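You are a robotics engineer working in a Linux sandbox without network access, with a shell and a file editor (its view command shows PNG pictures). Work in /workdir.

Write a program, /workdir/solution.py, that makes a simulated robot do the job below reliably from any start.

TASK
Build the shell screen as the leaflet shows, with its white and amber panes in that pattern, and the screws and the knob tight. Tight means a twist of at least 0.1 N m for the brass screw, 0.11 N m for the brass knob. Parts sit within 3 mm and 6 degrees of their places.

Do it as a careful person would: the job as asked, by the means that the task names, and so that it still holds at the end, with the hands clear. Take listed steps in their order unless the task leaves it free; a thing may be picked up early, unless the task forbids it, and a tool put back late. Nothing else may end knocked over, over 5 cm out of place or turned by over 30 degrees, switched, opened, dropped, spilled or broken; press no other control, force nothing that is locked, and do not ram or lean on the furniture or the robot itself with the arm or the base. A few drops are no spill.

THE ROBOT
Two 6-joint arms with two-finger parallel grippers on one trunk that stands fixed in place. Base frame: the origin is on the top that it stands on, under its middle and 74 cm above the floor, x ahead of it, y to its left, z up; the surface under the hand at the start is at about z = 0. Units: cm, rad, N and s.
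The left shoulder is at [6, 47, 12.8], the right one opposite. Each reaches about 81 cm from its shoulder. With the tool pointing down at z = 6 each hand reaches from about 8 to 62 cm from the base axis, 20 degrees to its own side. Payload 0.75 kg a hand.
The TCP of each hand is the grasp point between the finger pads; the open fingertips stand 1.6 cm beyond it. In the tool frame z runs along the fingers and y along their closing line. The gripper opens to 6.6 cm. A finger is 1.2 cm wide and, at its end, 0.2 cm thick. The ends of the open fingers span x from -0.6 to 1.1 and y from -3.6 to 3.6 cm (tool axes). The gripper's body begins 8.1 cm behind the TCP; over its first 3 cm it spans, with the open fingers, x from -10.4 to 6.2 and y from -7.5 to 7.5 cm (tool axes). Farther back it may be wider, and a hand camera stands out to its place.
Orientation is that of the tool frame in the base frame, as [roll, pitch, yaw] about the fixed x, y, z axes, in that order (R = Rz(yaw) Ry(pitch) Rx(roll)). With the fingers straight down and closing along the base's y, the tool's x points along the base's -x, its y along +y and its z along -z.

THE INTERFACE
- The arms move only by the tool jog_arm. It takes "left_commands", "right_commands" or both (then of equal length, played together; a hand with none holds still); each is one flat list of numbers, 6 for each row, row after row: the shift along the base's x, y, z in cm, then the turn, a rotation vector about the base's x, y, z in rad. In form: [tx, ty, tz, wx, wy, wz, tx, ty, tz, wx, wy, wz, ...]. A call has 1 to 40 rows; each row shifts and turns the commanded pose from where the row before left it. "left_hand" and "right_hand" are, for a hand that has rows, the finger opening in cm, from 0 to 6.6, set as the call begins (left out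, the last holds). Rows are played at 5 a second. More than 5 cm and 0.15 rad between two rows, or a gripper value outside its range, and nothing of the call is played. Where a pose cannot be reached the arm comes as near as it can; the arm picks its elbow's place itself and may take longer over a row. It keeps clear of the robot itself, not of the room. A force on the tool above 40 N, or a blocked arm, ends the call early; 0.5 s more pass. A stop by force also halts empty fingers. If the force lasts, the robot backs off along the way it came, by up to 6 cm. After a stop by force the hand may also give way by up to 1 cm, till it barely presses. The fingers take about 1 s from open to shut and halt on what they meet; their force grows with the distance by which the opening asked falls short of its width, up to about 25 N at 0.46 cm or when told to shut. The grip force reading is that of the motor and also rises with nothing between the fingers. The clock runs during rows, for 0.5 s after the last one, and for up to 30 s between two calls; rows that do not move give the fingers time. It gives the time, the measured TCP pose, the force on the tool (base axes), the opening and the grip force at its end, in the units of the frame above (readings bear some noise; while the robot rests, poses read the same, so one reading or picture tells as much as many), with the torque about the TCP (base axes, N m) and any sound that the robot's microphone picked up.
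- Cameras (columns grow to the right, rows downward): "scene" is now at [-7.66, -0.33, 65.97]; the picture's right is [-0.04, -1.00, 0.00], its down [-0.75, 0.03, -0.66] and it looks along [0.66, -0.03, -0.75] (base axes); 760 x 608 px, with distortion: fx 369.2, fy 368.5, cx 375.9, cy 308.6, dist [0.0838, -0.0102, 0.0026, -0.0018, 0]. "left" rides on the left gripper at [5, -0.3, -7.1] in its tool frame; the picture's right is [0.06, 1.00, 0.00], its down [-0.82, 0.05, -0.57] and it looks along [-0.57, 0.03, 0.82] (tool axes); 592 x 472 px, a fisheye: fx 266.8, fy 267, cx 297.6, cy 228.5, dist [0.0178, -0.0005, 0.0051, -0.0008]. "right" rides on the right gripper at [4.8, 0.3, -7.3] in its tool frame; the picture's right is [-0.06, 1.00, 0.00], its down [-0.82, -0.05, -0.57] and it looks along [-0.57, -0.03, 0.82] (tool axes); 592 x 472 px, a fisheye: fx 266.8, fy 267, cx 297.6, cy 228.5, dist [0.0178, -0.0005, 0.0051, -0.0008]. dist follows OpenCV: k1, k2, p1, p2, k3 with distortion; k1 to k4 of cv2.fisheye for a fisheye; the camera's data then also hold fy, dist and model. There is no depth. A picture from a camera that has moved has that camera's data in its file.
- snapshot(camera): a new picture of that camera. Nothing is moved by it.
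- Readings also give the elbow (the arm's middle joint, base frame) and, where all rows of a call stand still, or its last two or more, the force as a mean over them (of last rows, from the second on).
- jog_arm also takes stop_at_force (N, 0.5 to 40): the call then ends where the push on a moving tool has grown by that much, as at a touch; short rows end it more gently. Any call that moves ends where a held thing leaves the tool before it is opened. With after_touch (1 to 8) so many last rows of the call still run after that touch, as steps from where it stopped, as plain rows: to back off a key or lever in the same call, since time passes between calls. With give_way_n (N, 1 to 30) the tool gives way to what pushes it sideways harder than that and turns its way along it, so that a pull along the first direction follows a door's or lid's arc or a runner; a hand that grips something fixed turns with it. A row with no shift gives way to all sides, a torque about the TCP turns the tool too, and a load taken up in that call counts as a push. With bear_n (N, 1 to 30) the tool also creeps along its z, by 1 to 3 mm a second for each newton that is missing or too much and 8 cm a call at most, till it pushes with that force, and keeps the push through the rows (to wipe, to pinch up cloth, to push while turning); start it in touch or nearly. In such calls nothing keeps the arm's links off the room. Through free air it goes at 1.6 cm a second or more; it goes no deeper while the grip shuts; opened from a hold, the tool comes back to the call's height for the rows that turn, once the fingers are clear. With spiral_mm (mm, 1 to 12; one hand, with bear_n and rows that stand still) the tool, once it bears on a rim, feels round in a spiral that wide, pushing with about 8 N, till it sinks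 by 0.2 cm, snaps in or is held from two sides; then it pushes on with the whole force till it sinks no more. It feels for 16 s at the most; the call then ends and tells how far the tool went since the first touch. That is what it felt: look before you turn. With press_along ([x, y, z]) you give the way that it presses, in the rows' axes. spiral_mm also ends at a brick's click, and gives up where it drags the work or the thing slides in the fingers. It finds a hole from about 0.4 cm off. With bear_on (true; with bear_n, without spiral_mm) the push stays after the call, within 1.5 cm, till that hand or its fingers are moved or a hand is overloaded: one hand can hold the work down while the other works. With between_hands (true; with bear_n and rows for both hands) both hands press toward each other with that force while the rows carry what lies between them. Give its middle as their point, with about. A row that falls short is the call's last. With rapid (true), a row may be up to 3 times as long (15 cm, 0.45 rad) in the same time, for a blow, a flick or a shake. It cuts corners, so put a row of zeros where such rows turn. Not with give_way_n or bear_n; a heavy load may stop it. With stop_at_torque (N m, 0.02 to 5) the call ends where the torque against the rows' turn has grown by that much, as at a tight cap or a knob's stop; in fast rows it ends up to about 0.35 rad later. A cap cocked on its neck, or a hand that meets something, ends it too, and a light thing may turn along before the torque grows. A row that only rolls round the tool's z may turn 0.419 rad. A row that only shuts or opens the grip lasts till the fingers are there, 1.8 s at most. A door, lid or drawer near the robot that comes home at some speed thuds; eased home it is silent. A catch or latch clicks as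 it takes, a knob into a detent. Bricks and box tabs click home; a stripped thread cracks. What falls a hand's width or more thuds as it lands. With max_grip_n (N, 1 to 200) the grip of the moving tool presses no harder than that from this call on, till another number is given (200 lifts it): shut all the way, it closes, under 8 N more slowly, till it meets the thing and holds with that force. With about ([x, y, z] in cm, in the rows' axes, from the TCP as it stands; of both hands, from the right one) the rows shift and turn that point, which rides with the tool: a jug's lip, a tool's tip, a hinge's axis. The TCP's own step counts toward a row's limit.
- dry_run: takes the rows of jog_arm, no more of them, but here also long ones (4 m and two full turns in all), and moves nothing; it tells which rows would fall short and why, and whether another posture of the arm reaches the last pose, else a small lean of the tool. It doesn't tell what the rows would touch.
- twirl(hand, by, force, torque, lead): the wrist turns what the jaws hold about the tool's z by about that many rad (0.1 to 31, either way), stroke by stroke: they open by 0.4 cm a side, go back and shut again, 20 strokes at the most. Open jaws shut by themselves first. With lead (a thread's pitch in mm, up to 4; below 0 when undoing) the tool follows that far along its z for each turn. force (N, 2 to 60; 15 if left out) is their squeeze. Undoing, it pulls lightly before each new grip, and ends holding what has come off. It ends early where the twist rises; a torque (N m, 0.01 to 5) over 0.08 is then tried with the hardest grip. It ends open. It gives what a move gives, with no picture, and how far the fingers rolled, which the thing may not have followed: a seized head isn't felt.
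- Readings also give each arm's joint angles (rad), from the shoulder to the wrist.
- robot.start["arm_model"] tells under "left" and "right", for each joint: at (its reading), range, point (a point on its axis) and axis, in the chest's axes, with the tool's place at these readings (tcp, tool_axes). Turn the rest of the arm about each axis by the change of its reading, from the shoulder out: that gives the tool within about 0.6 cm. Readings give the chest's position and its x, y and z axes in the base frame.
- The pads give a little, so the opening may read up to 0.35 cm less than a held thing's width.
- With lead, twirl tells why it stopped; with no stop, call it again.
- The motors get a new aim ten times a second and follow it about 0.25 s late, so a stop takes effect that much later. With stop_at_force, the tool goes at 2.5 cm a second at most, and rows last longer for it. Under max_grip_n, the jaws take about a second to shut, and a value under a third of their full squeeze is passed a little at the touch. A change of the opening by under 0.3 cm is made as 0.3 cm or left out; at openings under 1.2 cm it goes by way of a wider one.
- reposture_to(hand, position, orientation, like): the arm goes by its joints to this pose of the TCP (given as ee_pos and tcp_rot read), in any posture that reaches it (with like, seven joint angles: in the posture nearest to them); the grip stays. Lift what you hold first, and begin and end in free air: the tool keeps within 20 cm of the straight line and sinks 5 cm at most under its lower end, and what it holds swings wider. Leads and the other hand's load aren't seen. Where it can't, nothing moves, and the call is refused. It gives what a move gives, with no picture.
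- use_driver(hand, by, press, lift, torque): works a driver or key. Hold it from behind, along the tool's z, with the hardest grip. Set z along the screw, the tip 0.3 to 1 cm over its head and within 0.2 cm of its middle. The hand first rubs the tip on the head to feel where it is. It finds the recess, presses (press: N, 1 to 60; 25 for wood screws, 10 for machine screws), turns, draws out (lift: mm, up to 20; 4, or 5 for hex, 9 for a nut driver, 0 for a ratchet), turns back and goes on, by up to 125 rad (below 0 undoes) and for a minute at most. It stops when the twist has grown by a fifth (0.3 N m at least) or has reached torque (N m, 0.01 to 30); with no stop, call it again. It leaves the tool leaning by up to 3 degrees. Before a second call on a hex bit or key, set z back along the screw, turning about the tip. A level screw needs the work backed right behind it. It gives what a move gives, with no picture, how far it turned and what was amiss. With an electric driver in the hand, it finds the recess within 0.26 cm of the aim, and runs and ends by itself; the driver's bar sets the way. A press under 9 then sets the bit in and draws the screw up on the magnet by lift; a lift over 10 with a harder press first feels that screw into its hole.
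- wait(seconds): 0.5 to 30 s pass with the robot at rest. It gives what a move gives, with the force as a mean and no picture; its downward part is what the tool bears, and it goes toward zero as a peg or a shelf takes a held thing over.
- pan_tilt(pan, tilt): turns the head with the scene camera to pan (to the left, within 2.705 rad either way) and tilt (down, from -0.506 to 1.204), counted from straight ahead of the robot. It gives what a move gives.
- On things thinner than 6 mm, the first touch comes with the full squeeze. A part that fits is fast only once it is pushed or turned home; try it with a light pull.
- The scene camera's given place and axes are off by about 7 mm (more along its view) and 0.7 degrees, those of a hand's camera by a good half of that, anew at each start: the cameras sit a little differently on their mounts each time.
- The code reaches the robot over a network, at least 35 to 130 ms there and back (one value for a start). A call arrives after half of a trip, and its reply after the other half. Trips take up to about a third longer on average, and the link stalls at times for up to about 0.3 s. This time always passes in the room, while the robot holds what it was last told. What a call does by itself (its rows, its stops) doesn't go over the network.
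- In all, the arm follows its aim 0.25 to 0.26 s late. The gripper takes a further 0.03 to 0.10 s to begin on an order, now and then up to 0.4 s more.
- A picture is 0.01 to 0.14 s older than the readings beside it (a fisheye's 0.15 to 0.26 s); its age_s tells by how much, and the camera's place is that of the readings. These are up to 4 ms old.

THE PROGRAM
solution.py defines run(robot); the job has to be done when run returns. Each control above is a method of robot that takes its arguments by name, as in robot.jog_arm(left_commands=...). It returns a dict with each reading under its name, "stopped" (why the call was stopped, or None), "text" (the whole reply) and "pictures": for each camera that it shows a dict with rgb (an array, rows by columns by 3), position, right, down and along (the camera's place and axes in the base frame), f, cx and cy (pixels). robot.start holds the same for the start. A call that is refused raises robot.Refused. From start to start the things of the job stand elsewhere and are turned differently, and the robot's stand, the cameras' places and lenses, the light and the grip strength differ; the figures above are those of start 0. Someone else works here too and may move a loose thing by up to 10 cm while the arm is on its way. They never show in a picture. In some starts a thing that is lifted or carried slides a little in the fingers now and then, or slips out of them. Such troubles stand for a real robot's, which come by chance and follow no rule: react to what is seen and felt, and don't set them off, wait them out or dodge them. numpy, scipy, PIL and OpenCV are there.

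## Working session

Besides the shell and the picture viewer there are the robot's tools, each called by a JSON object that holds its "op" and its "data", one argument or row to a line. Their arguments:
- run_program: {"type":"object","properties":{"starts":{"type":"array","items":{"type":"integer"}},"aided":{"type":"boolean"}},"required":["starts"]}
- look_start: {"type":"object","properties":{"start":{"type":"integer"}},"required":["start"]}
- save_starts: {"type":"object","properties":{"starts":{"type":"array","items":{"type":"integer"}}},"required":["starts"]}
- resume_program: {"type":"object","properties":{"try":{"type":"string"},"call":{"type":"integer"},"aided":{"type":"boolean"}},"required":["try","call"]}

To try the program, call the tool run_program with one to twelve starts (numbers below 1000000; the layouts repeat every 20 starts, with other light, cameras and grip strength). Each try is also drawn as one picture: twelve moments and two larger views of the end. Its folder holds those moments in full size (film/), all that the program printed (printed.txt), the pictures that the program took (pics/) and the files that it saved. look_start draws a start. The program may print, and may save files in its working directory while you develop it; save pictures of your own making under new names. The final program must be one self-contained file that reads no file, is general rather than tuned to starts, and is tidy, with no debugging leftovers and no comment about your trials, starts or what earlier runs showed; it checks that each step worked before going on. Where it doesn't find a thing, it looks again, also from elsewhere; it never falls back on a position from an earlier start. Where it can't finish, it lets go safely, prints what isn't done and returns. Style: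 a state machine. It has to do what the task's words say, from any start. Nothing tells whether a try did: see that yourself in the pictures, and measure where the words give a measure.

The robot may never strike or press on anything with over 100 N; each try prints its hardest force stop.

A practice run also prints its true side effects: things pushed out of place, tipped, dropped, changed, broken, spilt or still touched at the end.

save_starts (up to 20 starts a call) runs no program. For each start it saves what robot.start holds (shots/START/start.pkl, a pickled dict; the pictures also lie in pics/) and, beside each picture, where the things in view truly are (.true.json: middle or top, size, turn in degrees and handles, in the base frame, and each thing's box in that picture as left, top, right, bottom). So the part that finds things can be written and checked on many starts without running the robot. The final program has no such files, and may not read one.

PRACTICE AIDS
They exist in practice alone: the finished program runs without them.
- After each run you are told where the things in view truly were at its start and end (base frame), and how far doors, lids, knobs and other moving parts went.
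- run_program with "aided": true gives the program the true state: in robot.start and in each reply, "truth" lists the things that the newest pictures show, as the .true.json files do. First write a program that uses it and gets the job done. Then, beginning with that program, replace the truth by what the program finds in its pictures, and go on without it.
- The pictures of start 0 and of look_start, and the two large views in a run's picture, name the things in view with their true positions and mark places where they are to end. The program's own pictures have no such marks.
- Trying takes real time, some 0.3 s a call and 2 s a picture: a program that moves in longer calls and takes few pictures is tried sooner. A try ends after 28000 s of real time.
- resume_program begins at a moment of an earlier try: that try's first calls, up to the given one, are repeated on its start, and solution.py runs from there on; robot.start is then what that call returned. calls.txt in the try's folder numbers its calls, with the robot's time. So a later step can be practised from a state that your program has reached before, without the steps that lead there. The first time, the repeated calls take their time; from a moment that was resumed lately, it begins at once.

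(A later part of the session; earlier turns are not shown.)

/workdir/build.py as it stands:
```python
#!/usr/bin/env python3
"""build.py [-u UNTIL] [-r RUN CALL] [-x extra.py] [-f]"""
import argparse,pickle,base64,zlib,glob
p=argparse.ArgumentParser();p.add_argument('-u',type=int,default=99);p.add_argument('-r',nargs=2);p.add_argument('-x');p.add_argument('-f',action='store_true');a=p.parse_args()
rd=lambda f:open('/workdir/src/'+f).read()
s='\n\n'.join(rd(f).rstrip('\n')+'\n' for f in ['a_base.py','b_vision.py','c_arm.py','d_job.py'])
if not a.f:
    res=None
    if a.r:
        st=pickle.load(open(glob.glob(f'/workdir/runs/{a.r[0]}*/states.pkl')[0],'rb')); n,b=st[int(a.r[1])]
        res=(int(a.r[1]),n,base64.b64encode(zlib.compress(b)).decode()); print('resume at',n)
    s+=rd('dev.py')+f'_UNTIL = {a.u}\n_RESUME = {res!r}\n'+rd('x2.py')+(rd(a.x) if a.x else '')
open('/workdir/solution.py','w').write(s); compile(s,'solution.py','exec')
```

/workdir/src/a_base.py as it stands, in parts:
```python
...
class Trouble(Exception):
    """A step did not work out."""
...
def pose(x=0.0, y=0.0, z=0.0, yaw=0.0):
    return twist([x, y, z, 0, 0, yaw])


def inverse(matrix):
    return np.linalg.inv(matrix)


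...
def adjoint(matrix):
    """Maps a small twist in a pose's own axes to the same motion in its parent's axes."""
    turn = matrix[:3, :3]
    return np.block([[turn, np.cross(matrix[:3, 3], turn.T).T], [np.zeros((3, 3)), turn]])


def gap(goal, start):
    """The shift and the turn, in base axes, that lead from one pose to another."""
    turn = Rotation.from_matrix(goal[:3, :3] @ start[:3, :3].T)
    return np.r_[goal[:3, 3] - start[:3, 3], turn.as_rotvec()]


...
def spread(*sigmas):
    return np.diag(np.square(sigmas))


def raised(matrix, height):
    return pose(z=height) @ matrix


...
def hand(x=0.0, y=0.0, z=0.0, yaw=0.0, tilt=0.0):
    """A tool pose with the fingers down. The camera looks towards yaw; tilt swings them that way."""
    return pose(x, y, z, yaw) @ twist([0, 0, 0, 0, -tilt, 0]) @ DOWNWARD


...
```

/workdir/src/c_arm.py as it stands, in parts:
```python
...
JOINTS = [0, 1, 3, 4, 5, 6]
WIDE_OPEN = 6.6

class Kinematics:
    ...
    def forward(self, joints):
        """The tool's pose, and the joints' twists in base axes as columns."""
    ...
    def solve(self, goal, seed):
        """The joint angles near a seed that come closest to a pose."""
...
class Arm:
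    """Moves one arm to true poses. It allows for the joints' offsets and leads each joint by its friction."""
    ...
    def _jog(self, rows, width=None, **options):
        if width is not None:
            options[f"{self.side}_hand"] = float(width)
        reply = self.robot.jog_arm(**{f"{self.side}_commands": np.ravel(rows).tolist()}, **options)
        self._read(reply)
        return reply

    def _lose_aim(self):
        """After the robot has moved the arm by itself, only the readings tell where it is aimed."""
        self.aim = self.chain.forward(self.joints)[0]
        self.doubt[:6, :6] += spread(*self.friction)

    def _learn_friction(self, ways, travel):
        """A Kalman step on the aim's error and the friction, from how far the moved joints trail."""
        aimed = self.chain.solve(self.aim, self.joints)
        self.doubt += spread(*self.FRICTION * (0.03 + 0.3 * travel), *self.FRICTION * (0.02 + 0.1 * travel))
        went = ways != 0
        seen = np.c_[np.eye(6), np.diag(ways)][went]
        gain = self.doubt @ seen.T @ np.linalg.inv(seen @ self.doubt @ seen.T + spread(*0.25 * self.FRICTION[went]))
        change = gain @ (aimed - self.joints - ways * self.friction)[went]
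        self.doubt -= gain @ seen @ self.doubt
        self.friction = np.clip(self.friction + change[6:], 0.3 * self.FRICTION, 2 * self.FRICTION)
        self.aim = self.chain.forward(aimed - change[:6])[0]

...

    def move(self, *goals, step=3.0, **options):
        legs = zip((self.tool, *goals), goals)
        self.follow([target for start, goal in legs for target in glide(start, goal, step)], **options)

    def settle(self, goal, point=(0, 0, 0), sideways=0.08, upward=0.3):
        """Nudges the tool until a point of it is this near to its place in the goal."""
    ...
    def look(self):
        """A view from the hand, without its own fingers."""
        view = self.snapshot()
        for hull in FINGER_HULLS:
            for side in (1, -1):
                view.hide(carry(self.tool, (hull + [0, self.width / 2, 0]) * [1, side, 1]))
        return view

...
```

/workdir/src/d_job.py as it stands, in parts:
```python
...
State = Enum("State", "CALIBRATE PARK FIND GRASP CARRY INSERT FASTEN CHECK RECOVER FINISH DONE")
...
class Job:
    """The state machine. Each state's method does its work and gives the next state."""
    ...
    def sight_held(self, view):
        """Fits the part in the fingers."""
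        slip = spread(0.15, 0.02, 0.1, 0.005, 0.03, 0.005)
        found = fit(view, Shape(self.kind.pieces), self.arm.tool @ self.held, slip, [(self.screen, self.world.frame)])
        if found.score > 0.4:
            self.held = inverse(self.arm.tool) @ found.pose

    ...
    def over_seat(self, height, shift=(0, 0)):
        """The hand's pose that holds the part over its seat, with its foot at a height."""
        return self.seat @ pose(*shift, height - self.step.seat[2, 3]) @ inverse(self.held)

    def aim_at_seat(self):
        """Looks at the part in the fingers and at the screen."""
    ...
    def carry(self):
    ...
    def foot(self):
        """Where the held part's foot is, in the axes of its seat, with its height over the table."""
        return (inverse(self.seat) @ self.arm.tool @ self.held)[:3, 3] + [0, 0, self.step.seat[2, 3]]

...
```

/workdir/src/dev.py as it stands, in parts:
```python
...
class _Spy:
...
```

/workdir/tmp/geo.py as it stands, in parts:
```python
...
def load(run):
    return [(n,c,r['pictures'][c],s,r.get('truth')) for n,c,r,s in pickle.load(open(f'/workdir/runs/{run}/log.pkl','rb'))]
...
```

```bash
cd /workdir; python3 - <<'E'
p='src/d_job.py'; s=open(p).read()
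s=s.replace("""        slip = spread(0.15, 0.02, 0.1, 0.005, 0.03, 0.005)
""","""        to_part = adjoint(inverse(self.held) @ pose(z=1))
        slip = to_part @ spread(0.12, 0.03, 0.1, 0.015, 0.03, 0.01) @ to_part.T
""")
open(p,'w').write(s)
E
cat > src/x3.py <<'E'
def _insert(self):
    arm, kind = self.arm, self.kind
    self.aim_at_seat(); self.aim_at_seat()
    for shift in ((0, 0), (.25, 0), (0, .3), (-.2, -.2)):
        g = self.over_seat(kind.entry + 0.5, shift)
        arm.move(raised(g, .7), g, step=0.6)
        arm.settle(g, self.held[:3, 3], sideways=.15)
        print('foot before', self.foot())
        r = arm._jog(np.zeros((2, 6)), bear_n=8, spiral_mm=4); arm._lose_aim()
        print('foot after', self.foot(), r['time_s'], r['left_ft_force'], r['left_tcp_rot'])
        self.sight_held(arm.look()); print('foot after', self.foot())
        arm.move(self.over_seat(kind.entry + 1.2), step=0.6)
        self.aim_at_seat()
    return State.DONE
Job.insert = _insert
E
./build.py -r 008 63 -x x3.py
```

```text
resume at insert
```

{"op": "resume_program", "data": {
  "try": "008_start0",
  "call": 63,
  "aided": true
}}

```text
start 0: the program ran to its end; ended at 213 s after 27 calls; force stops 0; side effects: screen post0 is still touched; picture: runs/012_start0/film.png
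truly, at the start (base frame, cm): screen frame middle [34.3, 2.7, 8.4], turned -4.0 degrees; white pane middle [24.2, 33.4, 3.4], turned -100.0 degrees; amber pane middle [36.1, 31.3, 3.4], turned -100.0 degrees; white pane middle [28.2, 32.7, 3.4], turned -100.0 degrees; amber pane middle [40.0, 30.6, 3.4], turned -100.0 degrees; white pane middle [32.1, 32.0, 3.4], turned -100.0 degrees; amber pane middle [43.9, 29.9, 3.4], turned -100.0 degrees; grooved post middle [26.2, 21.9, 8.3], turned -100.0 degrees; grooved post middle [38.0, 19.8, 8.3], turned -100.0 degrees; cross bar middle [35.1, -28.7, 1.2], turned -94.0 degrees; cross bar middle [30.3, -28.1, 1.2], turned -103.0 degrees; cross bar middle [25.6, -27.4, 1.2], turned -96.0 degrees; top rail middle [34.0, -21.7, 1.9], turned -8.0 degrees; brass screw middle [41.7, -35.8, 1.4], turned -98.0 degrees; brass screw middle [41.3, -39.3, 1.4], turned -98.0 degrees; brass knob middle [42.0, -29.6, 1.8], turned -98.0 degrees
truly, at the end (base frame, cm): screen frame middle [23.6, 2.1, 8.4], turned 11.0 degrees; white pane middle [24.2, 33.5, 3.4], turned -100.0 degrees; amber pane middle [36.0, 31.3, 3.4], turned -100.0 degrees; white pane middle [28.2, 32.8, 3.4], turned -100.0 degrees; amber pane middle [40.0, 30.6, 3.4], turned -100.0 degrees; white pane middle [32.1, 32.0, 3.4], turned -100.0 degrees; grooved post middle [19.9, 1.5, 11.8], turned 11.0 degrees; grooved post middle [38.0, 19.8, 8.3], turned -100.0 degrees; cross bar middle [35.1, -28.7, 1.2], turned -94.0 degrees; cross bar middle [30.3, -28.1, 1.2], turned -103.0 degrees; cross bar middle [25.6, -27.4, 1.2], turned -96.0 degrees; top rail middle [34.0, -21.7, 1.9], turned -8.0 degrees; brass screw middle [41.7, -35.8, 1.4], turned -98.0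 degrees; brass screw middle [41.3, -39.3, 1.4], turned -98.0 degrees; brass knob middle [42.0, -29.6, 1.8], turned -98.0 degrees; stubby screwdriver middle [28.6, -35.9, 2.1], turned -8.0 degrees
.5, -5.0, 10.5] [-3.082, -0.056, -2.937]
   #76 fit POST score 0.44 at (21.94,1.50,2.21|-3.4,-3.4,10.1) moved [0.71 -0.22 0.03|-0.9 -2.9 0.1] sd [0.10 0.04 0.08|0.2 0.4 0.5]
foot after [ 1.4  -0.46  2.21]
   #77 left -> (20.81,1.77,18.62|-0.1,3.4,10.7) err [0.34 0.38 -1.29|2.2 0.5 0.4] F [-5.0, 11.2, -4.8] w 1.55 
   #78 fit POST score 0.72 at (20.50,2.32,2.87|1.1,0.8,11.3) moved [-0.26 -0.26 0.02|-1.2 0.8 0.1] sd [0.05 0.03 0.07|0.1 0.2 0.5]
   #78 fit 12 score 0.89 at (23.79,2.31,0.01|-0.0,0.0,10.7) moved [-0.00 0.00 0.01|0.0 0.0 -0.0] sd [0.01 0.01 0.02|0.0 0.1 0.0]
   #79 left -> (20.83,2.03,17.90|1.1,2.6,10.7) err [0.05 -0.07 -0.35|0.5 -0.1 -0.2] F [6.5, -16.4, 3.9] w 1.55 
   #80 left -> (20.83,2.03,17.90|1.1,2.6,10.7) err [-0.07 -0.03 -0.28|-0.0 0.3 -0.0] F [5.7, -16.6, 4.4] w 1.55 
foot before [-0.14  0.29  3.13]
   #81 jog_arm   the left tool went since the first touch: [0.59, -0.25, -0.48]
foot after [ 0.48 -0.88  1.66] 185.9 [3.1, -2.1, 20.8] [-3.099, -0.098, -2.929]
   #82 fit POST score 0.25 at (21.11,1.13,1.65|-2.6,-0.4,10.4) moved [0.04 0.25 -0.01|1.0 -0.1 -0.2] sd [0.06 0.10 0.08|0.4 0.3 0.5]
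foot after [ 0.48 -0.91  1.67]
   #83 left -> (20.89,1.74,18.60|1.1,2.6,10.7) err [-0.13 0.01 -2.35|2.5 0.7 -0.1] F [-5.1, 15.1, -6.3] w 1.53 
   #84 fit POST score 0.00 at (20.20,2.32,1.82|2.5,0.1,10.6) moved [0.00 0.00 0.00|-0.0 -0.0 -0.0] sd [0.42 0.20 0.10|0.9 1.7 0.6]
   #84 fit 12 score 0.86 at (23.79,2.34,-0.00|0.0,0.0,10.7) moved [0.00 0.03 -0.00|0.0 0.0 -0.0] sd [0.01 0.01 0.01|0.0 0.1 0.0]
   #85 left -> (20.73,1.54,17.90|1.1,2.6,10.7) err [-0.05 -0.00 -0.40|0.5 -0.0 -0.0] F [6.7, -16.7, 4.1] w 1.53 
   #86 left -> (20.73,1.54,17.90|1.1,2.6,10.7) err [-0.03 0.04 -0.23|0.4 -0.1 -0.0] F [-1.2, 1.5, -7.0] w 1.53 
foot before [-0.19 -0.06  3.18]
   #87 jog_arm   the left tool went since the first touch: [0.54, 0.08, -0.49]
foot after [ 0.24 -1.07  1.12] 210.4 [-3.6, 14.2, 9.4] [-3.102, -0.099, -2.932]
   #88 fit POST score 0.38 at (20.92,1.09,1.19|-1.7,-0.4,10.4) moved [0.05 0.41 0.04|1.8 -0.2 -0.0] sd [0.07 0.05 0.08|0.2 0.3 0.5]
foot after [ 0.27 -1.1   1.18]
   #89 left -> (20.89,1.77,18.60|1.1,2.6,10.7) err [-0.10 -0.31 -2.07|2.2 0.5 -0.5] F [-6.8, 15.4, -5.2] w 1.53 
   #90 fit POST score 0.00 at (20.24,1.99,2.07|2.3,0.1,10.3) moved [0.00 0.00 -0.00|-0.0 0.0 -0.0] sd [0.42 0.20 0.10|0.9 1.7 0.6]
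   #90 fit 12 score 0.83 at (23.79,2.34,-0.01|0.0,0.0,10.7) moved [-0.00 0.00 -0.02|0.0 -0.0 0.0] sd [0.01 0.01 0.01|0.0 0.1 0.0]
calls 90 real 232
```

```bash
cd /workdir; head -32 runs/012_start0/printed.txt | cut -c1-330; python3 tmp/fv.py 012 64 70 76 78 82 84 88 90 -z 2.2 --crop 215,205,385,435 -c 4 -g 1.5
```

```text
   #64 fit POST score 0.77 at (20.71,2.21,4.34|2.3,-1.2,11.0) moved [0.26 0.22 0.05|0.9 -1.0 0.0] sd [0.04 0.03 0.05|0.1 0.2 0.5]
   #64 fit 12 score 0.89 at (23.81,2.25,-0.00|-0.0,0.0,10.8) moved [-0.00 -0.00 -0.00|-0.0 0.0 0.0] sd [0.02 0.01 0.02|0.0 0.1 0.0]
   #65 fit POST score 0.71 at (20.78,2.23,4.37|2.3,-1.5,11.0) moved [0.06 0.00 0.03|0.0 -0.3 -0.0] sd [0.06 0.03 0.05|0.1 0.3 0.4]
   #65 fit 12 score 0.88 at (23.82,2.27,-0.00|-0.0,0.0,10.8) moved [0.01 0.00 -0.00|-0.0 0.0 -0.0] sd [0.02 0.01 0.02|0.0 0.1 0.0]
   #66 left -> (20.82,1.71,17.95|-1.0,0.4,10.9) err [-0.01 -0.18 -0.83|1.1 0.1 -0.1] F [5.3, -16.6, 3.9] w 1.53 
   #67 left -> (20.82,1.71,17.95|-1.0,0.4,10.9) err [-0.03 -0.09 -0.52|0.6 0.5 0.0] F [4.4, -11.3, 0.7] w 1.53 
   #68 left -> (20.82,1.71,17.95|-1.0,0.4,10.9) err [0.13 0.04 -0.31|0.7 -0.2 0.0] F [4.6, -11.8, 1.2] w 1.53 
   #69 left -> (20.82,1.71,17.95|-1.0,0.4,10.9) err [-0.04 0.03 -0.23|0.2 0.1 0.1] F [5.3, -15.7, 4.3] w 1.53 
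foot before [-0.06  0.09  3.18]
   #70 jog_arm   the left tool went since the first touch: [-0.37, -0.24, -0.38]
foot after [-0.33 -0.81  0.75] 139.5 [6.8, -8.6, 19.1] [-3.079, -0.054, -2.932]
   #71 fit POST score 0.00 at (20.39,0.79,0.79|-2.8,-0.7,10.0) moved [0.00 -0.00 0.00|0.0 -0.0 0.0] sd [0.42 0.21 0.10|0.9 1.7 0.6]
foot after [-0.28 -0.81  0.79]
   #72 left -> (20.82,1.71,18.65|-1.0,0.4,10.9) err [-0.56 0.04 -1.70|1.8 1.3 -0.3] F [-5.2, 14.4, -4.5] w 1.55 
   #73 fit POST score 0.00 at (19.67,2.09,2.48|1.8,0.8,10.6) moved [-0.00 0.00 0.00|0.0 -0.0 -0.0] sd [0.42 0.21 0.10|0.9 1.7 0.6]
   #73 fit 12 score 0.88 at (23.80,2.32,0.03|-0.0,-0.0,10.7) moved [-0.02 0.05 0.03|-0.0 -0.0 -0.1] sd [0.01 0.01 0.02|0.0 0.1 0.0]
   #74 left -> (21.03,1.80,17.95|-1.0,0.4,10.8) err [-0.02 -0.00 -0.19|0.3 -0.3 -0.4] F [3.4, -12.8, 4.1] w 1.55 
foot before [0.32 0.08 3.22]
   #75 jog_arm   the left tool went since the first touch: [0.25, 0.55, -0.5]
foot after [ 0.68 -0.17  2.13] 162.2 [-0.5, -5.0, 10.5] [-3.082, -0.056, -2.937]
   #76 fit POST score 0.44 at (21.94,1.50,2.21|-3.4,-3.4,10.1) moved [0.71 -0.22 0.03|-0.9 -2.9 0.1] sd [0.10 0.04 0.08|0.2 0.4 0.5]
foot after [ 1.4  -0.46  2.21]
   #77 left -> (20.81,1.77,18.62|-0.1,3.4,10.7) err [0.34 0.38 -1.29|2.2 0.5 0.4] F [-5.0, 11.2, -4.8] w 1.55 
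   #78 fit POST score 0.72 at (20.50,2.32,2.87|1.1,0.8,11.3) moved [-0.26 -0.26 0.02|-1.2 0.8 0.1] sd [0.05 0.03 0.07|0.1 0.2 0.5]
   #78 fit 12 score 0.89 at (23.79,2.31,0.01|-0.0,0.0,10.7) moved [-0.00 0.00 0.01|0.0 0.0 -0.0] sd [0.01 0.01 0.02|0.0 0.1 0.0]
   #79 left -> (20.83,2.03,17.90|1.1,2.6,10.7) err [0.05 -0.07 -0.35|0.5 -0.1 -0.2] F [6.5, -16.4, 3.9] w 1.55 
   #80 left -> (20.83,2.03,17.90|1.1,2.6,10.7) err [-0.07 -0.03 -0.28|-0.0 0.3 -0.0] F [5.7, -16.6, 4.4] w 1.55 
foot before [-0.14  0.29  3.13]
   #81 jog_arm   the left tool went since the first touch: [0.59, -0.25, -0.48]
foot after [ 0.48 -0.88  1.66] 185.9 [3.1, -2.1, 20.8] [-3.099, -0.098, -2.929]
   #82 fit POST score 0.25 at (21.11,1.13,1.65|-2.6,-0.4,10.4) moved [0.04 0.25 -0.01|1.0 -0.1 -0.2] sd [0.06 0.10 0.08|0.4 0.3 0.5]
foot after [ 0.48 -0.91  1.67]Traceback (most recent call last):
  File "/workdir/tmp/fv.py", line 8, in <module>
    q=pics[n]; im=cv2.imdecode(q["rgb"],1).copy(); h,w=im.shape[:2]; fish=q['model']=='fisheye'
      ~~~~^^^
KeyError: 70
```

View /workdir/tmp/a.png

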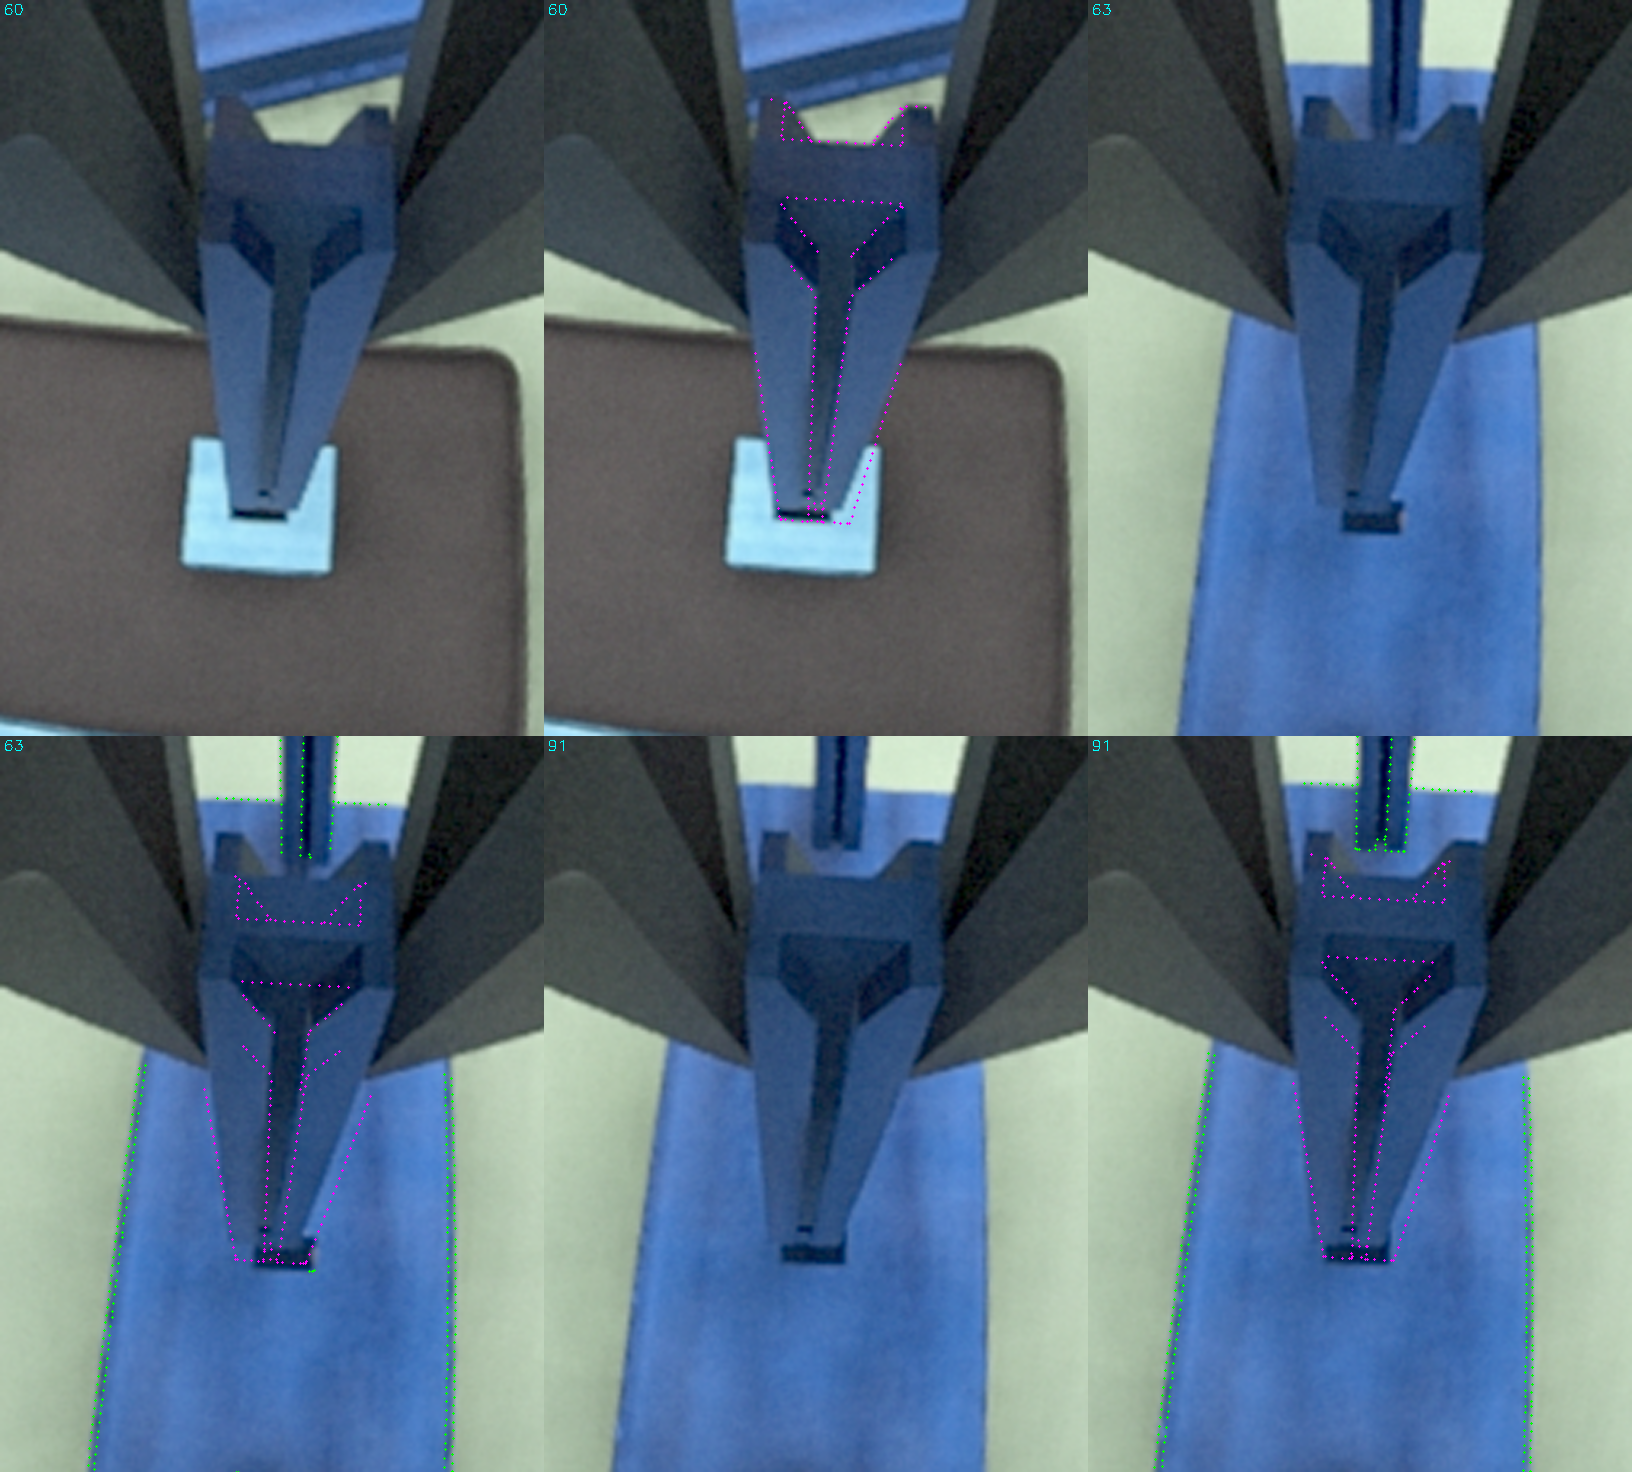

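```bash
cd /workdir; python3 tmp/fv.py 012 64 71 73 76 78 82 84 88 -z 2.2 --crop 215,205,385,435 -c 4 -g 1.5
```

```text
(no output)
```

View /workdir/tmp/a.png

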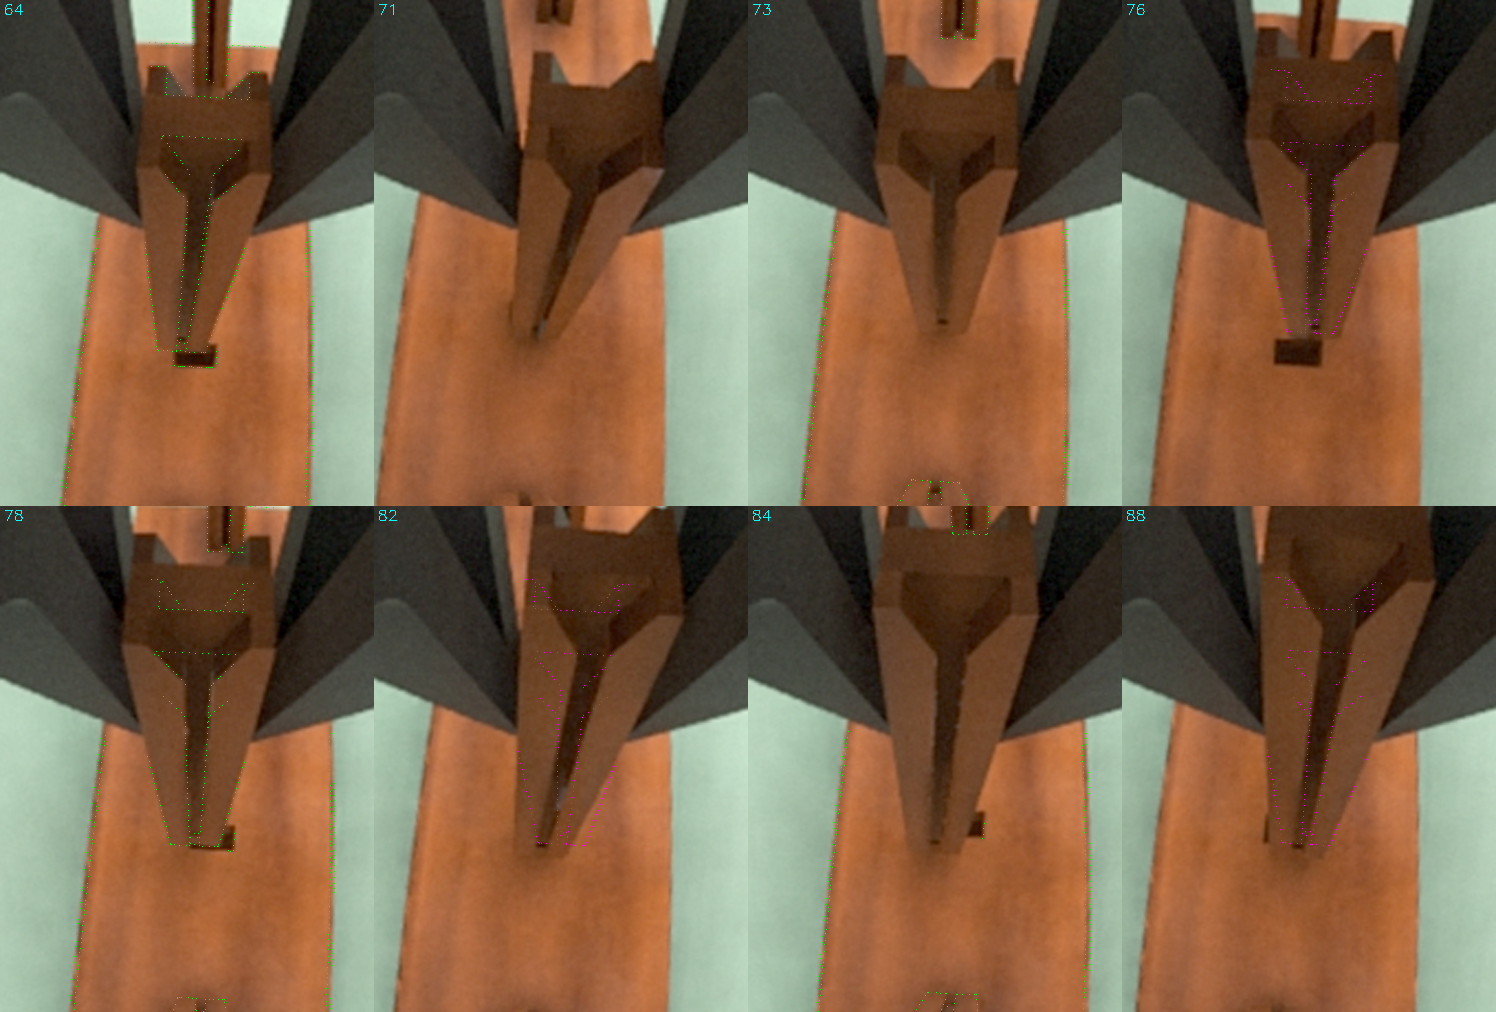

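```bash
cd /workdir
python3 - <<'E'
import pickle,numpy as np,types
exec(''.join(open('/workdir/src/'+f).read() for f in ['a_base.py','b_vision.py','c_arm.py']))
np.set_printoptions(precision=3,suppress=True,linewidth=200)
s=pickle.load(open('shots/0/start.pkl','rb')); a=Arm(types.SimpleNamespace(start=s),'left')
q,out=pickle.load(open('runs/010_start0/j.pkl','rb'))
T=[];L=[]
for t,c,m,f in out:
    tool,tw=a.chain.forward(m); J=adjoint(pose(*-tool[:3,3]))@tw
    T.append(J[:3].T@f/100); L.append(c-m)
T=np.array(T);L=np.array(L); print(J)
for j in range(6):
    A=np.c_[L[:,j],np.ones(len(L))]; k=np.linalg.lstsq(A,T[:,j],rcond=None)[0]; print(j,k,np.std(T[:,j]),np.std(T[:,j]-A@k), np.corrcoef(L[:,j],T[:,j])[0,1])
for i in range(0,55,2): print(L[i,[1,2,4]]*1e3,T[i,[1,2,4]])
E
```

```text
[[-43.89    2.597  -5.579 -18.544  -6.623  -0.005]
 [-15.51   -7.376  15.848  -6.536  18.787  -0.001]
 [  0.    -46.55  -28.398  -0.048   1.433   0.   ]
 [  0.      0.943   0.943  -0.33    0.943   0.022]
 [  0.      0.332   0.332   0.938   0.332  -0.069]
 [ -1.      0.     -0.     -0.104   0.002   0.997]]
0 [-55.993  -0.263] 0.30617710766905737 0.2748923933188651 -0.4403595520733199
1 [-56.392  -0.068] 1.6361092222048577 1.3308132433044517 -0.5817030594954428
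2 [-100.291    0.664] 2.357746810103565 2.2680851903935384 -0.2731499039429407
3 [-14.946   0.149] 0.13108566220100398 0.12760754889165327 -0.2288280115062692
4 [-33.13   -0.068] 1.4790515262300545 1.469540787605688 -0.11322209429692515
5 [-0.005 -0.   ] 5.7823026377615036e-05 5.5292815611188523e-05 -0.2925763702467744
[ 12.84  -10.459   2.342] [1.881 4.716 3.246]
[10.582 -4.572  2.132] [0.933 2.789 2.034]
[12.76  -3.831  3.143] [1.12  2.736 1.873]
[ 5.952  4.    -7.998] [2.07  4.788 3.209]
[ 9.469  7.383 -7.594] [-0.647 -0.723 -0.287]
[ 9.629  6.847 -5.984] [-0.758 -0.222  0.242]
[ 7.95   7.552 -2.788] [-0.406  0.636  0.823]
[ 5.349  5.739 -5.596] [1.104 2.81  1.925]
[ -2.511   3.737 -10.132] [1.182 3.    2.058]
[-10.272   2.52   -8.347] [2.615 3.913 2.062]
[-16.08   -1.286  -8.894] [1.382 1.242 0.331]
[-22.758   5.546 -13.529] [1.768 1.229 0.098]
[-25.366  -0.529  -4.616] [ 0.274 -1.985 -2.004]
[-29.676  -0.7    -7.182] [ 1.394 -0.255 -1.056]
[-28.882   2.169  -7.913] [3.094 2.573 0.591]
[-29.147  -0.793  -9.559] [2.912 2.43  0.566]
[-30.021  -0.213  -5.406] [ 1.092 -0.241 -0.867]
[-27.594   4.893  -4.453] [2.437 1.597 0.079]
[-22.111  13.763  -4.989] [-0.151 -2.227 -2.021]
[-13.89   16.718  -8.981] [-0.741 -1.478 -0.961]
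[-6.929  8.731 -0.803] [-1.125 -1.56  -0.803]
[ 1.973 -1.595  0.729] [-1.752 -2.992 -1.752]
[ 7.414  3.915 -2.931] [-1.294 -0.655  0.152]
[ 9.061  5.249 -2.174] [-2.077 -2.452 -1.051]
[12.254  7.142 -0.788] [-1.236 -1.031 -0.227]
[ 8.836  4.458 -0.557] [0.742 2.007 1.41 ]
[11.312  3.929 -0.275] [-2.034 -2.202 -0.823]
[12.493 -3.061  4.529] [-1.814 -1.589 -0.384]
```

```bash
cd /workdir; python3 - <<'E'
p='src/c_arm.py'; s=open(p).read()
a=s.index("    def _learn_friction"); b=s.index("    def move(self")
s=s[:a]+'''    def _learn_friction(self, misses, ways, travel):
        """A Kalman step on the aim's error and the friction, from how far the moved joints fell short."""
        self.doubt += spread(*self.FRICTION * (self.Q1 + 0.3 * travel), *self.FRICTION * (self.Q2 + 0.1 * travel))
        went = ways != 0
        seen = np.c_[np.eye(6), np.diag(ways)][went]
        gain = self.doubt @ seen.T @ np.linalg.inv(seen @ self.doubt @ seen.T + spread(*self.R * self.FRICTION[went]))
        change = gain @ misses[went]
        self.doubt -= gain @ seen @ self.doubt
        self.friction = np.clip(self.friction + change[6:], 0.3 * self.FRICTION, 2 * self.FRICTION)
        self.aim = self.chain.forward(self.chain.solve(self.aim, self.joints) - change[:6])[0]

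    Q1, Q2, R = 0.1, 0.07, 0.2

    def _play(self, postures, width=None, touching=False):
        """Plays joint readings, one a row. At the end the lead is taken off, or the joints would creep on."""
        start, joints, ways, aims = self.joints, self.joints, np.zeros(6), []
        for posture in postures:
            moving = np.abs(posture - joints) > self.SLACK
            ways = np.where(moving, np.sign(posture - joints), ways)
            joints = np.where(moving, posture, joints)
            aims.append(joints + ways * self.friction)
        aims += [aims[-1]] * (3 if width is None else max(3, 5 - len(aims))) + [joints]
        aims = [self.aim] + [self.chain.forward(aim)[0] for aim in aims]
        rows = []
        for row in map(gap, aims[1:], aims):
            parts = int(max(np.linalg.norm(row[:3]) / 4.8, np.linalg.norm(row[3:]) / 0.145)) + 1
            rows += [row / parts] * parts
        for first in range(0, len(rows), 40):
            reply = self._jog(rows[first:first + 40], width)
            if reply["stopped"] or "out of reach" in reply["text"]:
                self._lose_aim()
                raise Trouble(f"the {self.side} arm was stopped on its way")
        self.aim = aims[-1]
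        if not touching:
            self._learn_friction(joints - self.joints, ways, min(1, np.abs(self.joints - start)[:3].max()))

    def follow(self, path, **options):
        """Plays true poses, one a row. The option touching says that something may hold the tool back."""
        postures = list(itertools.accumulate(path, lambda seed, goal: self.chain.solve(goal, seed),
                                             initial=self.joints + self.offsets))
        if np.abs(gap(path[-1], self.chain.forward(postures[-1])[0])).max() > 0.05:
            raise Trouble(f"the {self.side} arm cannot reach that far")
        self._play(postures[1:] - self.offsets, **options)

    def _slopes(self, point):
        """Where a point of the tool is, and how each joint moves it."""
        tool, twists = self.chain.forward(self.joints + self.offsets)
        here = carry(tool, point)
        return here, (adjoint(pose(*-here)) @ twists)[:3]

    def line_up(self, point, target, height, tolerance=0.06):
        """Brings a point of the tool so high over a target that the shoulder alone lets it down there.

        The elbow, which sticks and slips the most, stays still. Tells how many nudges it took.
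        """
        for nudges in range(6):
            here, slopes = self._slopes(point)
            change = np.zeros(6)
            change[[WAIST, SHOULDER, WRIST]] = np.linalg.solve(slopes[:, [WAIST, SHOULDER, WRIST]], target - here)
            change[SHOULDER] += height / slopes[2, SHOULDER]
            change *= np.linalg.norm(slopes * change, axis=0) > np.array([1, 4, 0, 0, 1, 0]) * tolerance
            if not change.any():
                break
            self._play([self.joints + change])
        return nudges

    def dip(self, depth):
        """Lets the tool down, or up, by the shoulder alone."""
        change = np.eye(6)[SHOULDER] * -depth / self._slopes((0, 0, 0))[1][2, SHOULDER]
        self._play([self.joints + share * change for share in np.linspace(0.25, 1, 4)], touching=depth > 0)

'''+s[b:]
s=s.replace("WIDE_OPEN = 6.6","WAIST, SHOULDER, ELBOW, FOREARM, WRIST, ROLL = range(6)\nWIDE_OPEN = 6.6")
open(p,'w').write(s)
E
cat > src/x3.py <<'E'
def run(robot):
    robot = _Spy(robot); np.set_printoptions(precision=2); rng = np.random.default_rng(0)
    a = Arm(robot, 'left'); a.move(hand(20, 12, 24, .2))
    p0 = a._play
    def play(post, **kw):
        q = a.joints; p0(post, **kw)
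        if len(post) == 1: print('      want', (post[0] - q)[[0, 1, 4]] * 1e3, 'got', (a.joints - q) * 1e3)
    a._play = play
    for Q in ((.1, .07, .2), (.2, .14, .2)):
        a.Q1, a.Q2, a.R = Q; print(Q)
        for k in range(7):
            pt = np.array([0, 0, (14.7, 6.4)[k % 2]])
            g = hand(rng.uniform(16, 28), rng.uniform(2, 4), 23, .2); tgt = carry(g, pt) - [0, 0, .5]
            a.move(raised(g, 3) @ pose(0, 5), raised(g, 1), g)
            e0 = carry(a.tool, pt) - tgt
            n = a.line_up(pt, tgt, .5); e1 = carry(a.tool, pt) - tgt
            a.dip(.5); e2 = carry(a.tool, pt) - tgt
            print('RES', n, e0, e1, e2, a.friction * 1e3)
E
./build.py -x x3.py
```

```text
(no output)
```

{"op": "run_program", "data": {
  "starts": [3],
  "aided": true
}}

```text
start 3: the program ran to its end; ended at 123 s after 60 calls; force stops 0; side effects: none; picture: runs/013_start3/film.png
truly, at the start (base frame, cm): screen frame middle [32.9, -2.7, 8.4], turned 91.0 degrees; white pane middle [22.3, 29.7, 3.4], turned -87.0 degrees; amber pane middle [34.2, 30.4, 3.4], turned -87.0 degrees; white pane middle [26.2, 29.9, 3.4], turned -87.0 degrees; amber pane middle [38.2, 30.6, 3.4], turned -87.0 degrees; white pane middle [30.2, 30.1, 3.4], turned -87.0 degrees; amber pane middle [42.2, 30.8, 3.4], turned -87.0 degrees; grooved post middle [26.9, 18.9, 8.3], turned -87.0 degrees; grooved post middle [38.9, 19.6, 8.3], turned -87.0 degrees; cross bar middle [34.6, -29.5, 1.2], turned -90.0 degrees; cross bar middle [29.8, -29.2, 1.2], turned -99.0 degrees; cross bar middle [25.0, -28.8, 1.2], turned -92.0 degrees; top rail middle [33.1, -22.6, 1.9], turned -4.0 degrees; brass screw middle [41.6, -36.2, 1.4], turned -94.0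 degrees; brass screw middle [41.4, -39.7, 1.4], turned -94.0 degrees; brass knob middle [41.6, -30.0, 1.8], turned -94.0 degrees
truly, at the end (base frame, cm): screen frame middle [32.9, -2.7, 8.4], turned 91.0 degrees; white pane middle [22.3, 29.7, 3.4], turned -87.0 degrees; amber pane middle [34.2, 30.4, 3.4], turned -87.0 degrees; white pane middle [26.2, 29.9, 3.4], turned -87.0 degrees; amber pane middle [38.2, 30.6, 3.4], turned -87.0 degrees; white pane middle [30.2, 30.1, 3.4], turned -87.0 degrees; amber pane middle [42.2, 30.8, 3.4], turned -87.0 degrees; grooved post middle [26.9, 18.9, 8.3], turned -87.0 degrees; grooved post middle [38.9, 19.6, 8.3], turned -87.0 degrees; cross bar middle [34.6, -29.5, 1.2], turned -90.0 degrees; cross bar middle [29.8, -29.2, 1.2], turned -99.0 degrees; cross bar middle [25.0, -28.8, 1.2], turned -92.0 degrees; top rail middle [33.1, -22.6, 1.9], turned -4.0 degrees; brass screw middle [41.6, -36.2, 1.4], turned -94.0 degrees; brass screw middle [41.4, -39.7, 1.4], turned -94.0 degrees; brass knob middle [41.6, -30.0, 1.8], turned -94.0 degrees
] got [-1.17  1.03 -5.18  0.01  4.16 -1.15]
RES 3 [-0.09 -0.11  0.26] [ 0.03 -0.08  0.58] [-0.05 -0.05 -0.11] [ 2.07 13.1   8.08  2.23  4.27  3.21]
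(0.2, 0.14, 0.2)
   #35 left -> (24.76,2.35,23.00|0.0,-0.0,11.5) err [0.12 0.12 0.08|-0.2 -0.0 0.0] F [-3.3, 10.6, -6.3] w 6.61 
      want [ 3.1   0.   -1.79] got [ 3.84  0.45 -4.49 -1.59  1.68 -0.49]
RES 1 [0.13 0.07 0.58] [ 0.04 -0.05  0.69] [0.01 0.02 0.14] [ 2.83 11.76  6.45  2.42  3.82  3.91]
   #38 left -> (26.36,3.08,23.00|0.0,-0.0,11.5) err [-0.03 0.01 0.39|-0.5 -0.1 -0.2] F [-6.2, 11.9, -5.8] w 6.61 
      want [0.   8.03 4.26] got [-0.03 11.54 -0.97 -0.15  7.08  0.93]
RES 1 [-0.02 -0.05  0.89] [-0.06  0.07  0.36] [-0.11  0.06 -0.03] [2.91 9.   7.71 2.42 3.11 4.77]
   #41 left -> (19.60,2.85,23.00|0.0,-0.0,11.5) err [-0.05 0.05 0.43|-0.6 -0.3 0.1] F [-0.4, 0.2, 2.8] w 6.61 
      want [0.  9.3 0. ] got [ 0.8  14.27 -3.02 -2.36  2.78  0.48]
RES 1 [ 0.03 -0.09  0.93] [ 0.05 -0.01  0.36] [ 0.   -0.06 -0.01] [2.55 5.4  7.72 1.87 2.64 3.84]
   #44 left -> (16.34,2.25,23.00|0.0,-0.0,11.5) err [-0.21 0.13 0.24|-0.2 -0.2 0.1] F [-3.0, 8.7, -3.0] w 6.61 
      want [-3.57  5.25 -3.26] got [-1.72  7.87 -1.37 -0.04 -4.5  -1.71]
      want [-1.82  0.    2.35] got [-2.53 -0.67  1.37  0.01 -0.7  -2.53]
RES 2 [-0.19  0.11  0.74] [ 0.03 -0.01  0.41] [0.12 0.   0.03] [1.99 5.4  6.26 2.29 3.49 2.1 ]
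   #48 left -> (24.05,3.29,23.00|0.0,-0.0,11.5) err [0.07 -0.01 0.17|-0.2 0.1 -0.1] F [0.3, -0.6, 2.6] w 6.61 
RES 0 [ 0.05 -0.07  0.67] [ 0.05 -0.07  0.67] [-0.01  0.03  0.11] [2.82 5.53 7.97 1.32 4.38 2.99]
   #50 left -> (23.38,2.77,23.00|0.0,-0.0,11.5) err [0.07 0.06 -0.14|-0.0 -0.0 -0.1] F [-5.1, 13.0, -7.8] w 6.61 
      want [1.75 0.   0.  ] got [ 0.82  0.87 -1.74 -0.    0.87  0.82]
RES 1 [0.07 0.06 0.36] [0.04 0.03 0.37] [ 0.07 -0.04 -0.23] [3.48 5.4  5.76 1.02 2.67 3.71]
   #53 left -> (27.97,3.96,23.00|0.0,-0.0,11.5) err [0.12 -0.04 -0.16|0.4 0.3 0.1] F [-2.5, 6.0, -1.2] w 6.61 
      want [ 1.33  0.   -1.81] got [  1.36  -0.87   6.18  -0.33 -11.62  -2.72]
      want [ 0.   -6.17  5.22] got [ 0.02 -0.2   0.03  1.02  7.73  0.23]
      want [ 0.   -6.01 -2.52] got [ 0.15 -0.74 -0.49  0.56 -0.7   0.27]
      want [ 0.   -4.97  0.  ] got [-0.7   0.18 -1.31  1.97  1.67 -0.29]
      want [-1.75  0.   -2.15] got [-1.77  0.78 -0.27  0.28 -1.47  0.29]
      want [ 0.   -4.96  0.  ] got [ 0.35 -1.22  1.03  1.15  3.62  0.58]
RES 5 [0.04 0.06 0.34] [-0.12  0.1   0.29] [-0.18  0.1  -0.04] [ 4.06 13.17  9.13  1.02  2.89  3.63]
```

```bash
cd /workdir; cat runs/013_start3/printed.txt | grep -v '#' | head -75
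```

```text
(0.1, 0.07, 0.2)
      want [-2.42  0.    0.  ] got [-0.39  0.44 -1.06  0.    0.62 -1.39]
      want [-2.03  0.    0.  ] got [-0.36  0.66 -2.44 -0.35  3.75 -0.42]
      want [-1.43  0.    0.  ] got [-0.46 -0.52 -1.19  0.35 -0.26 -0.38]
RES 3 [-0.07 -0.13  0.52] [-0.02 -0.1   0.63] [-0.05  0.01 -0.28] [ 3.19 17.28 10.04  0.9   6.46  3.14]
      want [0.  5.2 0. ] got [-1.25 17.83 -1.13 -2.6   2.41 -2.58]
      want [  3.02 -11.9    0.  ] got [-0.39  0.48 -2.44 -0.08  1.94 -4.41]
      want [  3.45 -10.82   0.  ] got [ 2.19 -8.56  2.56 -2.74 -3.11 -2.24]
      want [2.81 0.   0.  ] got [ 4.92 -1.45  1.94 -2.03 -0.57 -1.37]
RES 4 [0.   0.05 0.74] [-0.06  0.04  0.33] [-0.02  0.13 -0.12] [ 3.58 15.02 10.92  0.9   7.48  2.93]
      want [ 0.    0.   -7.21] got [ -1.6   -0.35  -0.71   2.8  -10.61  -0.12]
      want [0.   5.65 3.98] got [-2.63  1.68  0.99  0.36  4.61 -1.56]
RES 2 [-0.11  0.15  0.73] [0.06 0.01 0.66] [ 0.1   0.1  -0.02] [ 3.56 13.99  8.34  0.9   5.97  3.4 ]
      want [0.   0.   5.04] got [ 0.19 -0.25  0.05 -4.19 11.84  1.49]
      want [ 1.96  0.   -6.82] got [ 0.21 -1.63  0.87  0.72 -3.18  0.33]
      want [ 1.35  5.78 -4.4 ] got [ 0.98  6.54 -1.22 -1.42 -8.82 -1.25]
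      want [0.   0.   5.37] got [-0.19  1.04 -0.63 -0.39  1.75  1.75]
      want [1.56 0.   4.18] got [ 2.15 -2.61  3.82 -2.07  4.53 -0.18]
      want [ 0.    0.   -3.78] got [-0.44  2.73 -6.03  0.54  0.35  1.63]
RES 5 [ 0.02 -0.07  0.71] [0.03 0.02 0.53] [ 0.   -0.01  0.09] [ 3.92 13.03  8.87  1.37  5.85  3.75]
RES 0 [-0.04 -0.03  0.71] [-0.04 -0.03  0.71] [ 0.   -0.01  0.18] [ 3.62 10.59  7.48  1.67  5.03  3.  ]
      want [2.2  0.   6.21] got [ 0.21 -0.73 -3.58  2.3   8.07 -2.23]
RES 1 [ 0.15 -0.08  0.44] [0.03 0.03 0.58] [-0.01 -0.04 -0.04] [ 4.29 11.37  8.31  1.67  4.34  3.64]
      want [-2.62 -4.86  0.  ] got [-6.34  1.46 -7.97  2.51  4.82 -0.72]
      want [2.01 0.   2.  ] got [ 3.77 -2.38  1.97 -0.78 -0.79  0.58]
      want [-1.23  0.    0.  ] got [-1.17  1.03 -5.18  0.01  4.16 -1.15]
RES 3 [-0.09 -0.11  0.26] [ 0.03 -0.08  0.58] [-0.05 -0.05 -0.11] [ 2.07 13.1   8.08  2.23  4.27  3.21]
(0.2, 0.14, 0.2)
      want [ 3.1   0.   -1.79] got [ 3.84  0.45 -4.49 -1.59  1.68 -0.49]
RES 1 [0.13 0.07 0.58] [ 0.04 -0.05  0.69] [0.01 0.02 0.14] [ 2.83 11.76  6.45  2.42  3.82  3.91]
      want [0.   8.03 4.26] got [-0.03 11.54 -0.97 -0.15  7.08  0.93]
RES 1 [-0.02 -0.05  0.89] [-0.06  0.07  0.36] [-0.11  0.06 -0.03] [2.91 9.   7.71 2.42 3.11 4.77]
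      want [0.  9.3 0. ] got [ 0.8  14.27 -3.02 -2.36  2.78  0.48]
RES 1 [ 0.03 -0.09  0.93] [ 0.05 -0.01  0.36] [ 0.   -0.06 -0.01] [2.55 5.4  7.72 1.87 2.64 3.84]
      want [-3.57  5.25 -3.26] got [-1.72  7.87 -1.37 -0.04 -4.5  -1.71]
      want [-1.82  0.    2.35] got [-2.53 -0.67  1.37  0.01 -0.7  -2.53]
RES 2 [-0.19  0.11  0.74] [ 0.03 -0.01  0.41] [0.12 0.   0.03] [1.99 5.4  6.26 2.29 3.49 2.1 ]
RES 0 [ 0.05 -0.07  0.67] [ 0.05 -0.07  0.67] [-0.01  0.03  0.11] [2.82 5.53 7.97 1.32 4.38 2.99]
      want [1.75 0.   0.  ] got [ 0.82  0.87 -1.74 -0.    0.87  0.82]
RES 1 [0.07 0.06 0.36] [0.04 0.03 0.37] [ 0.07 -0.04 -0.23] [3.48 5.4  5.76 1.02 2.67 3.71]
      want [ 1.33  0.   -1.81] got [  1.36  -0.87   6.18  -0.33 -11.62  -2.72]
      want [ 0.   -6.17  5.22] got [ 0.02 -0.2   0.03  1.02  7.73  0.23]
      want [ 0.   -6.01 -2.52] got [ 0.15 -0.74 -0.49  0.56 -0.7   0.27]
      want [ 0.   -4.97  0.  ] got [-0.7   0.18 -1.31  1.97  1.67 -0.29]
      want [-1.75  0.   -2.15] got [-1.77  0.78 -0.27  0.28 -1.47  0.29]
      want [ 0.   -4.96  0.  ] got [ 0.35 -1.22  1.03  1.15  3.62  0.58]
RES 5 [0.04 0.06 0.34] [-0.12  0.1   0.29] [-0.18  0.1  -0.04] [ 4.06 13.17  9.13  1.02  2.89  3.63]
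```

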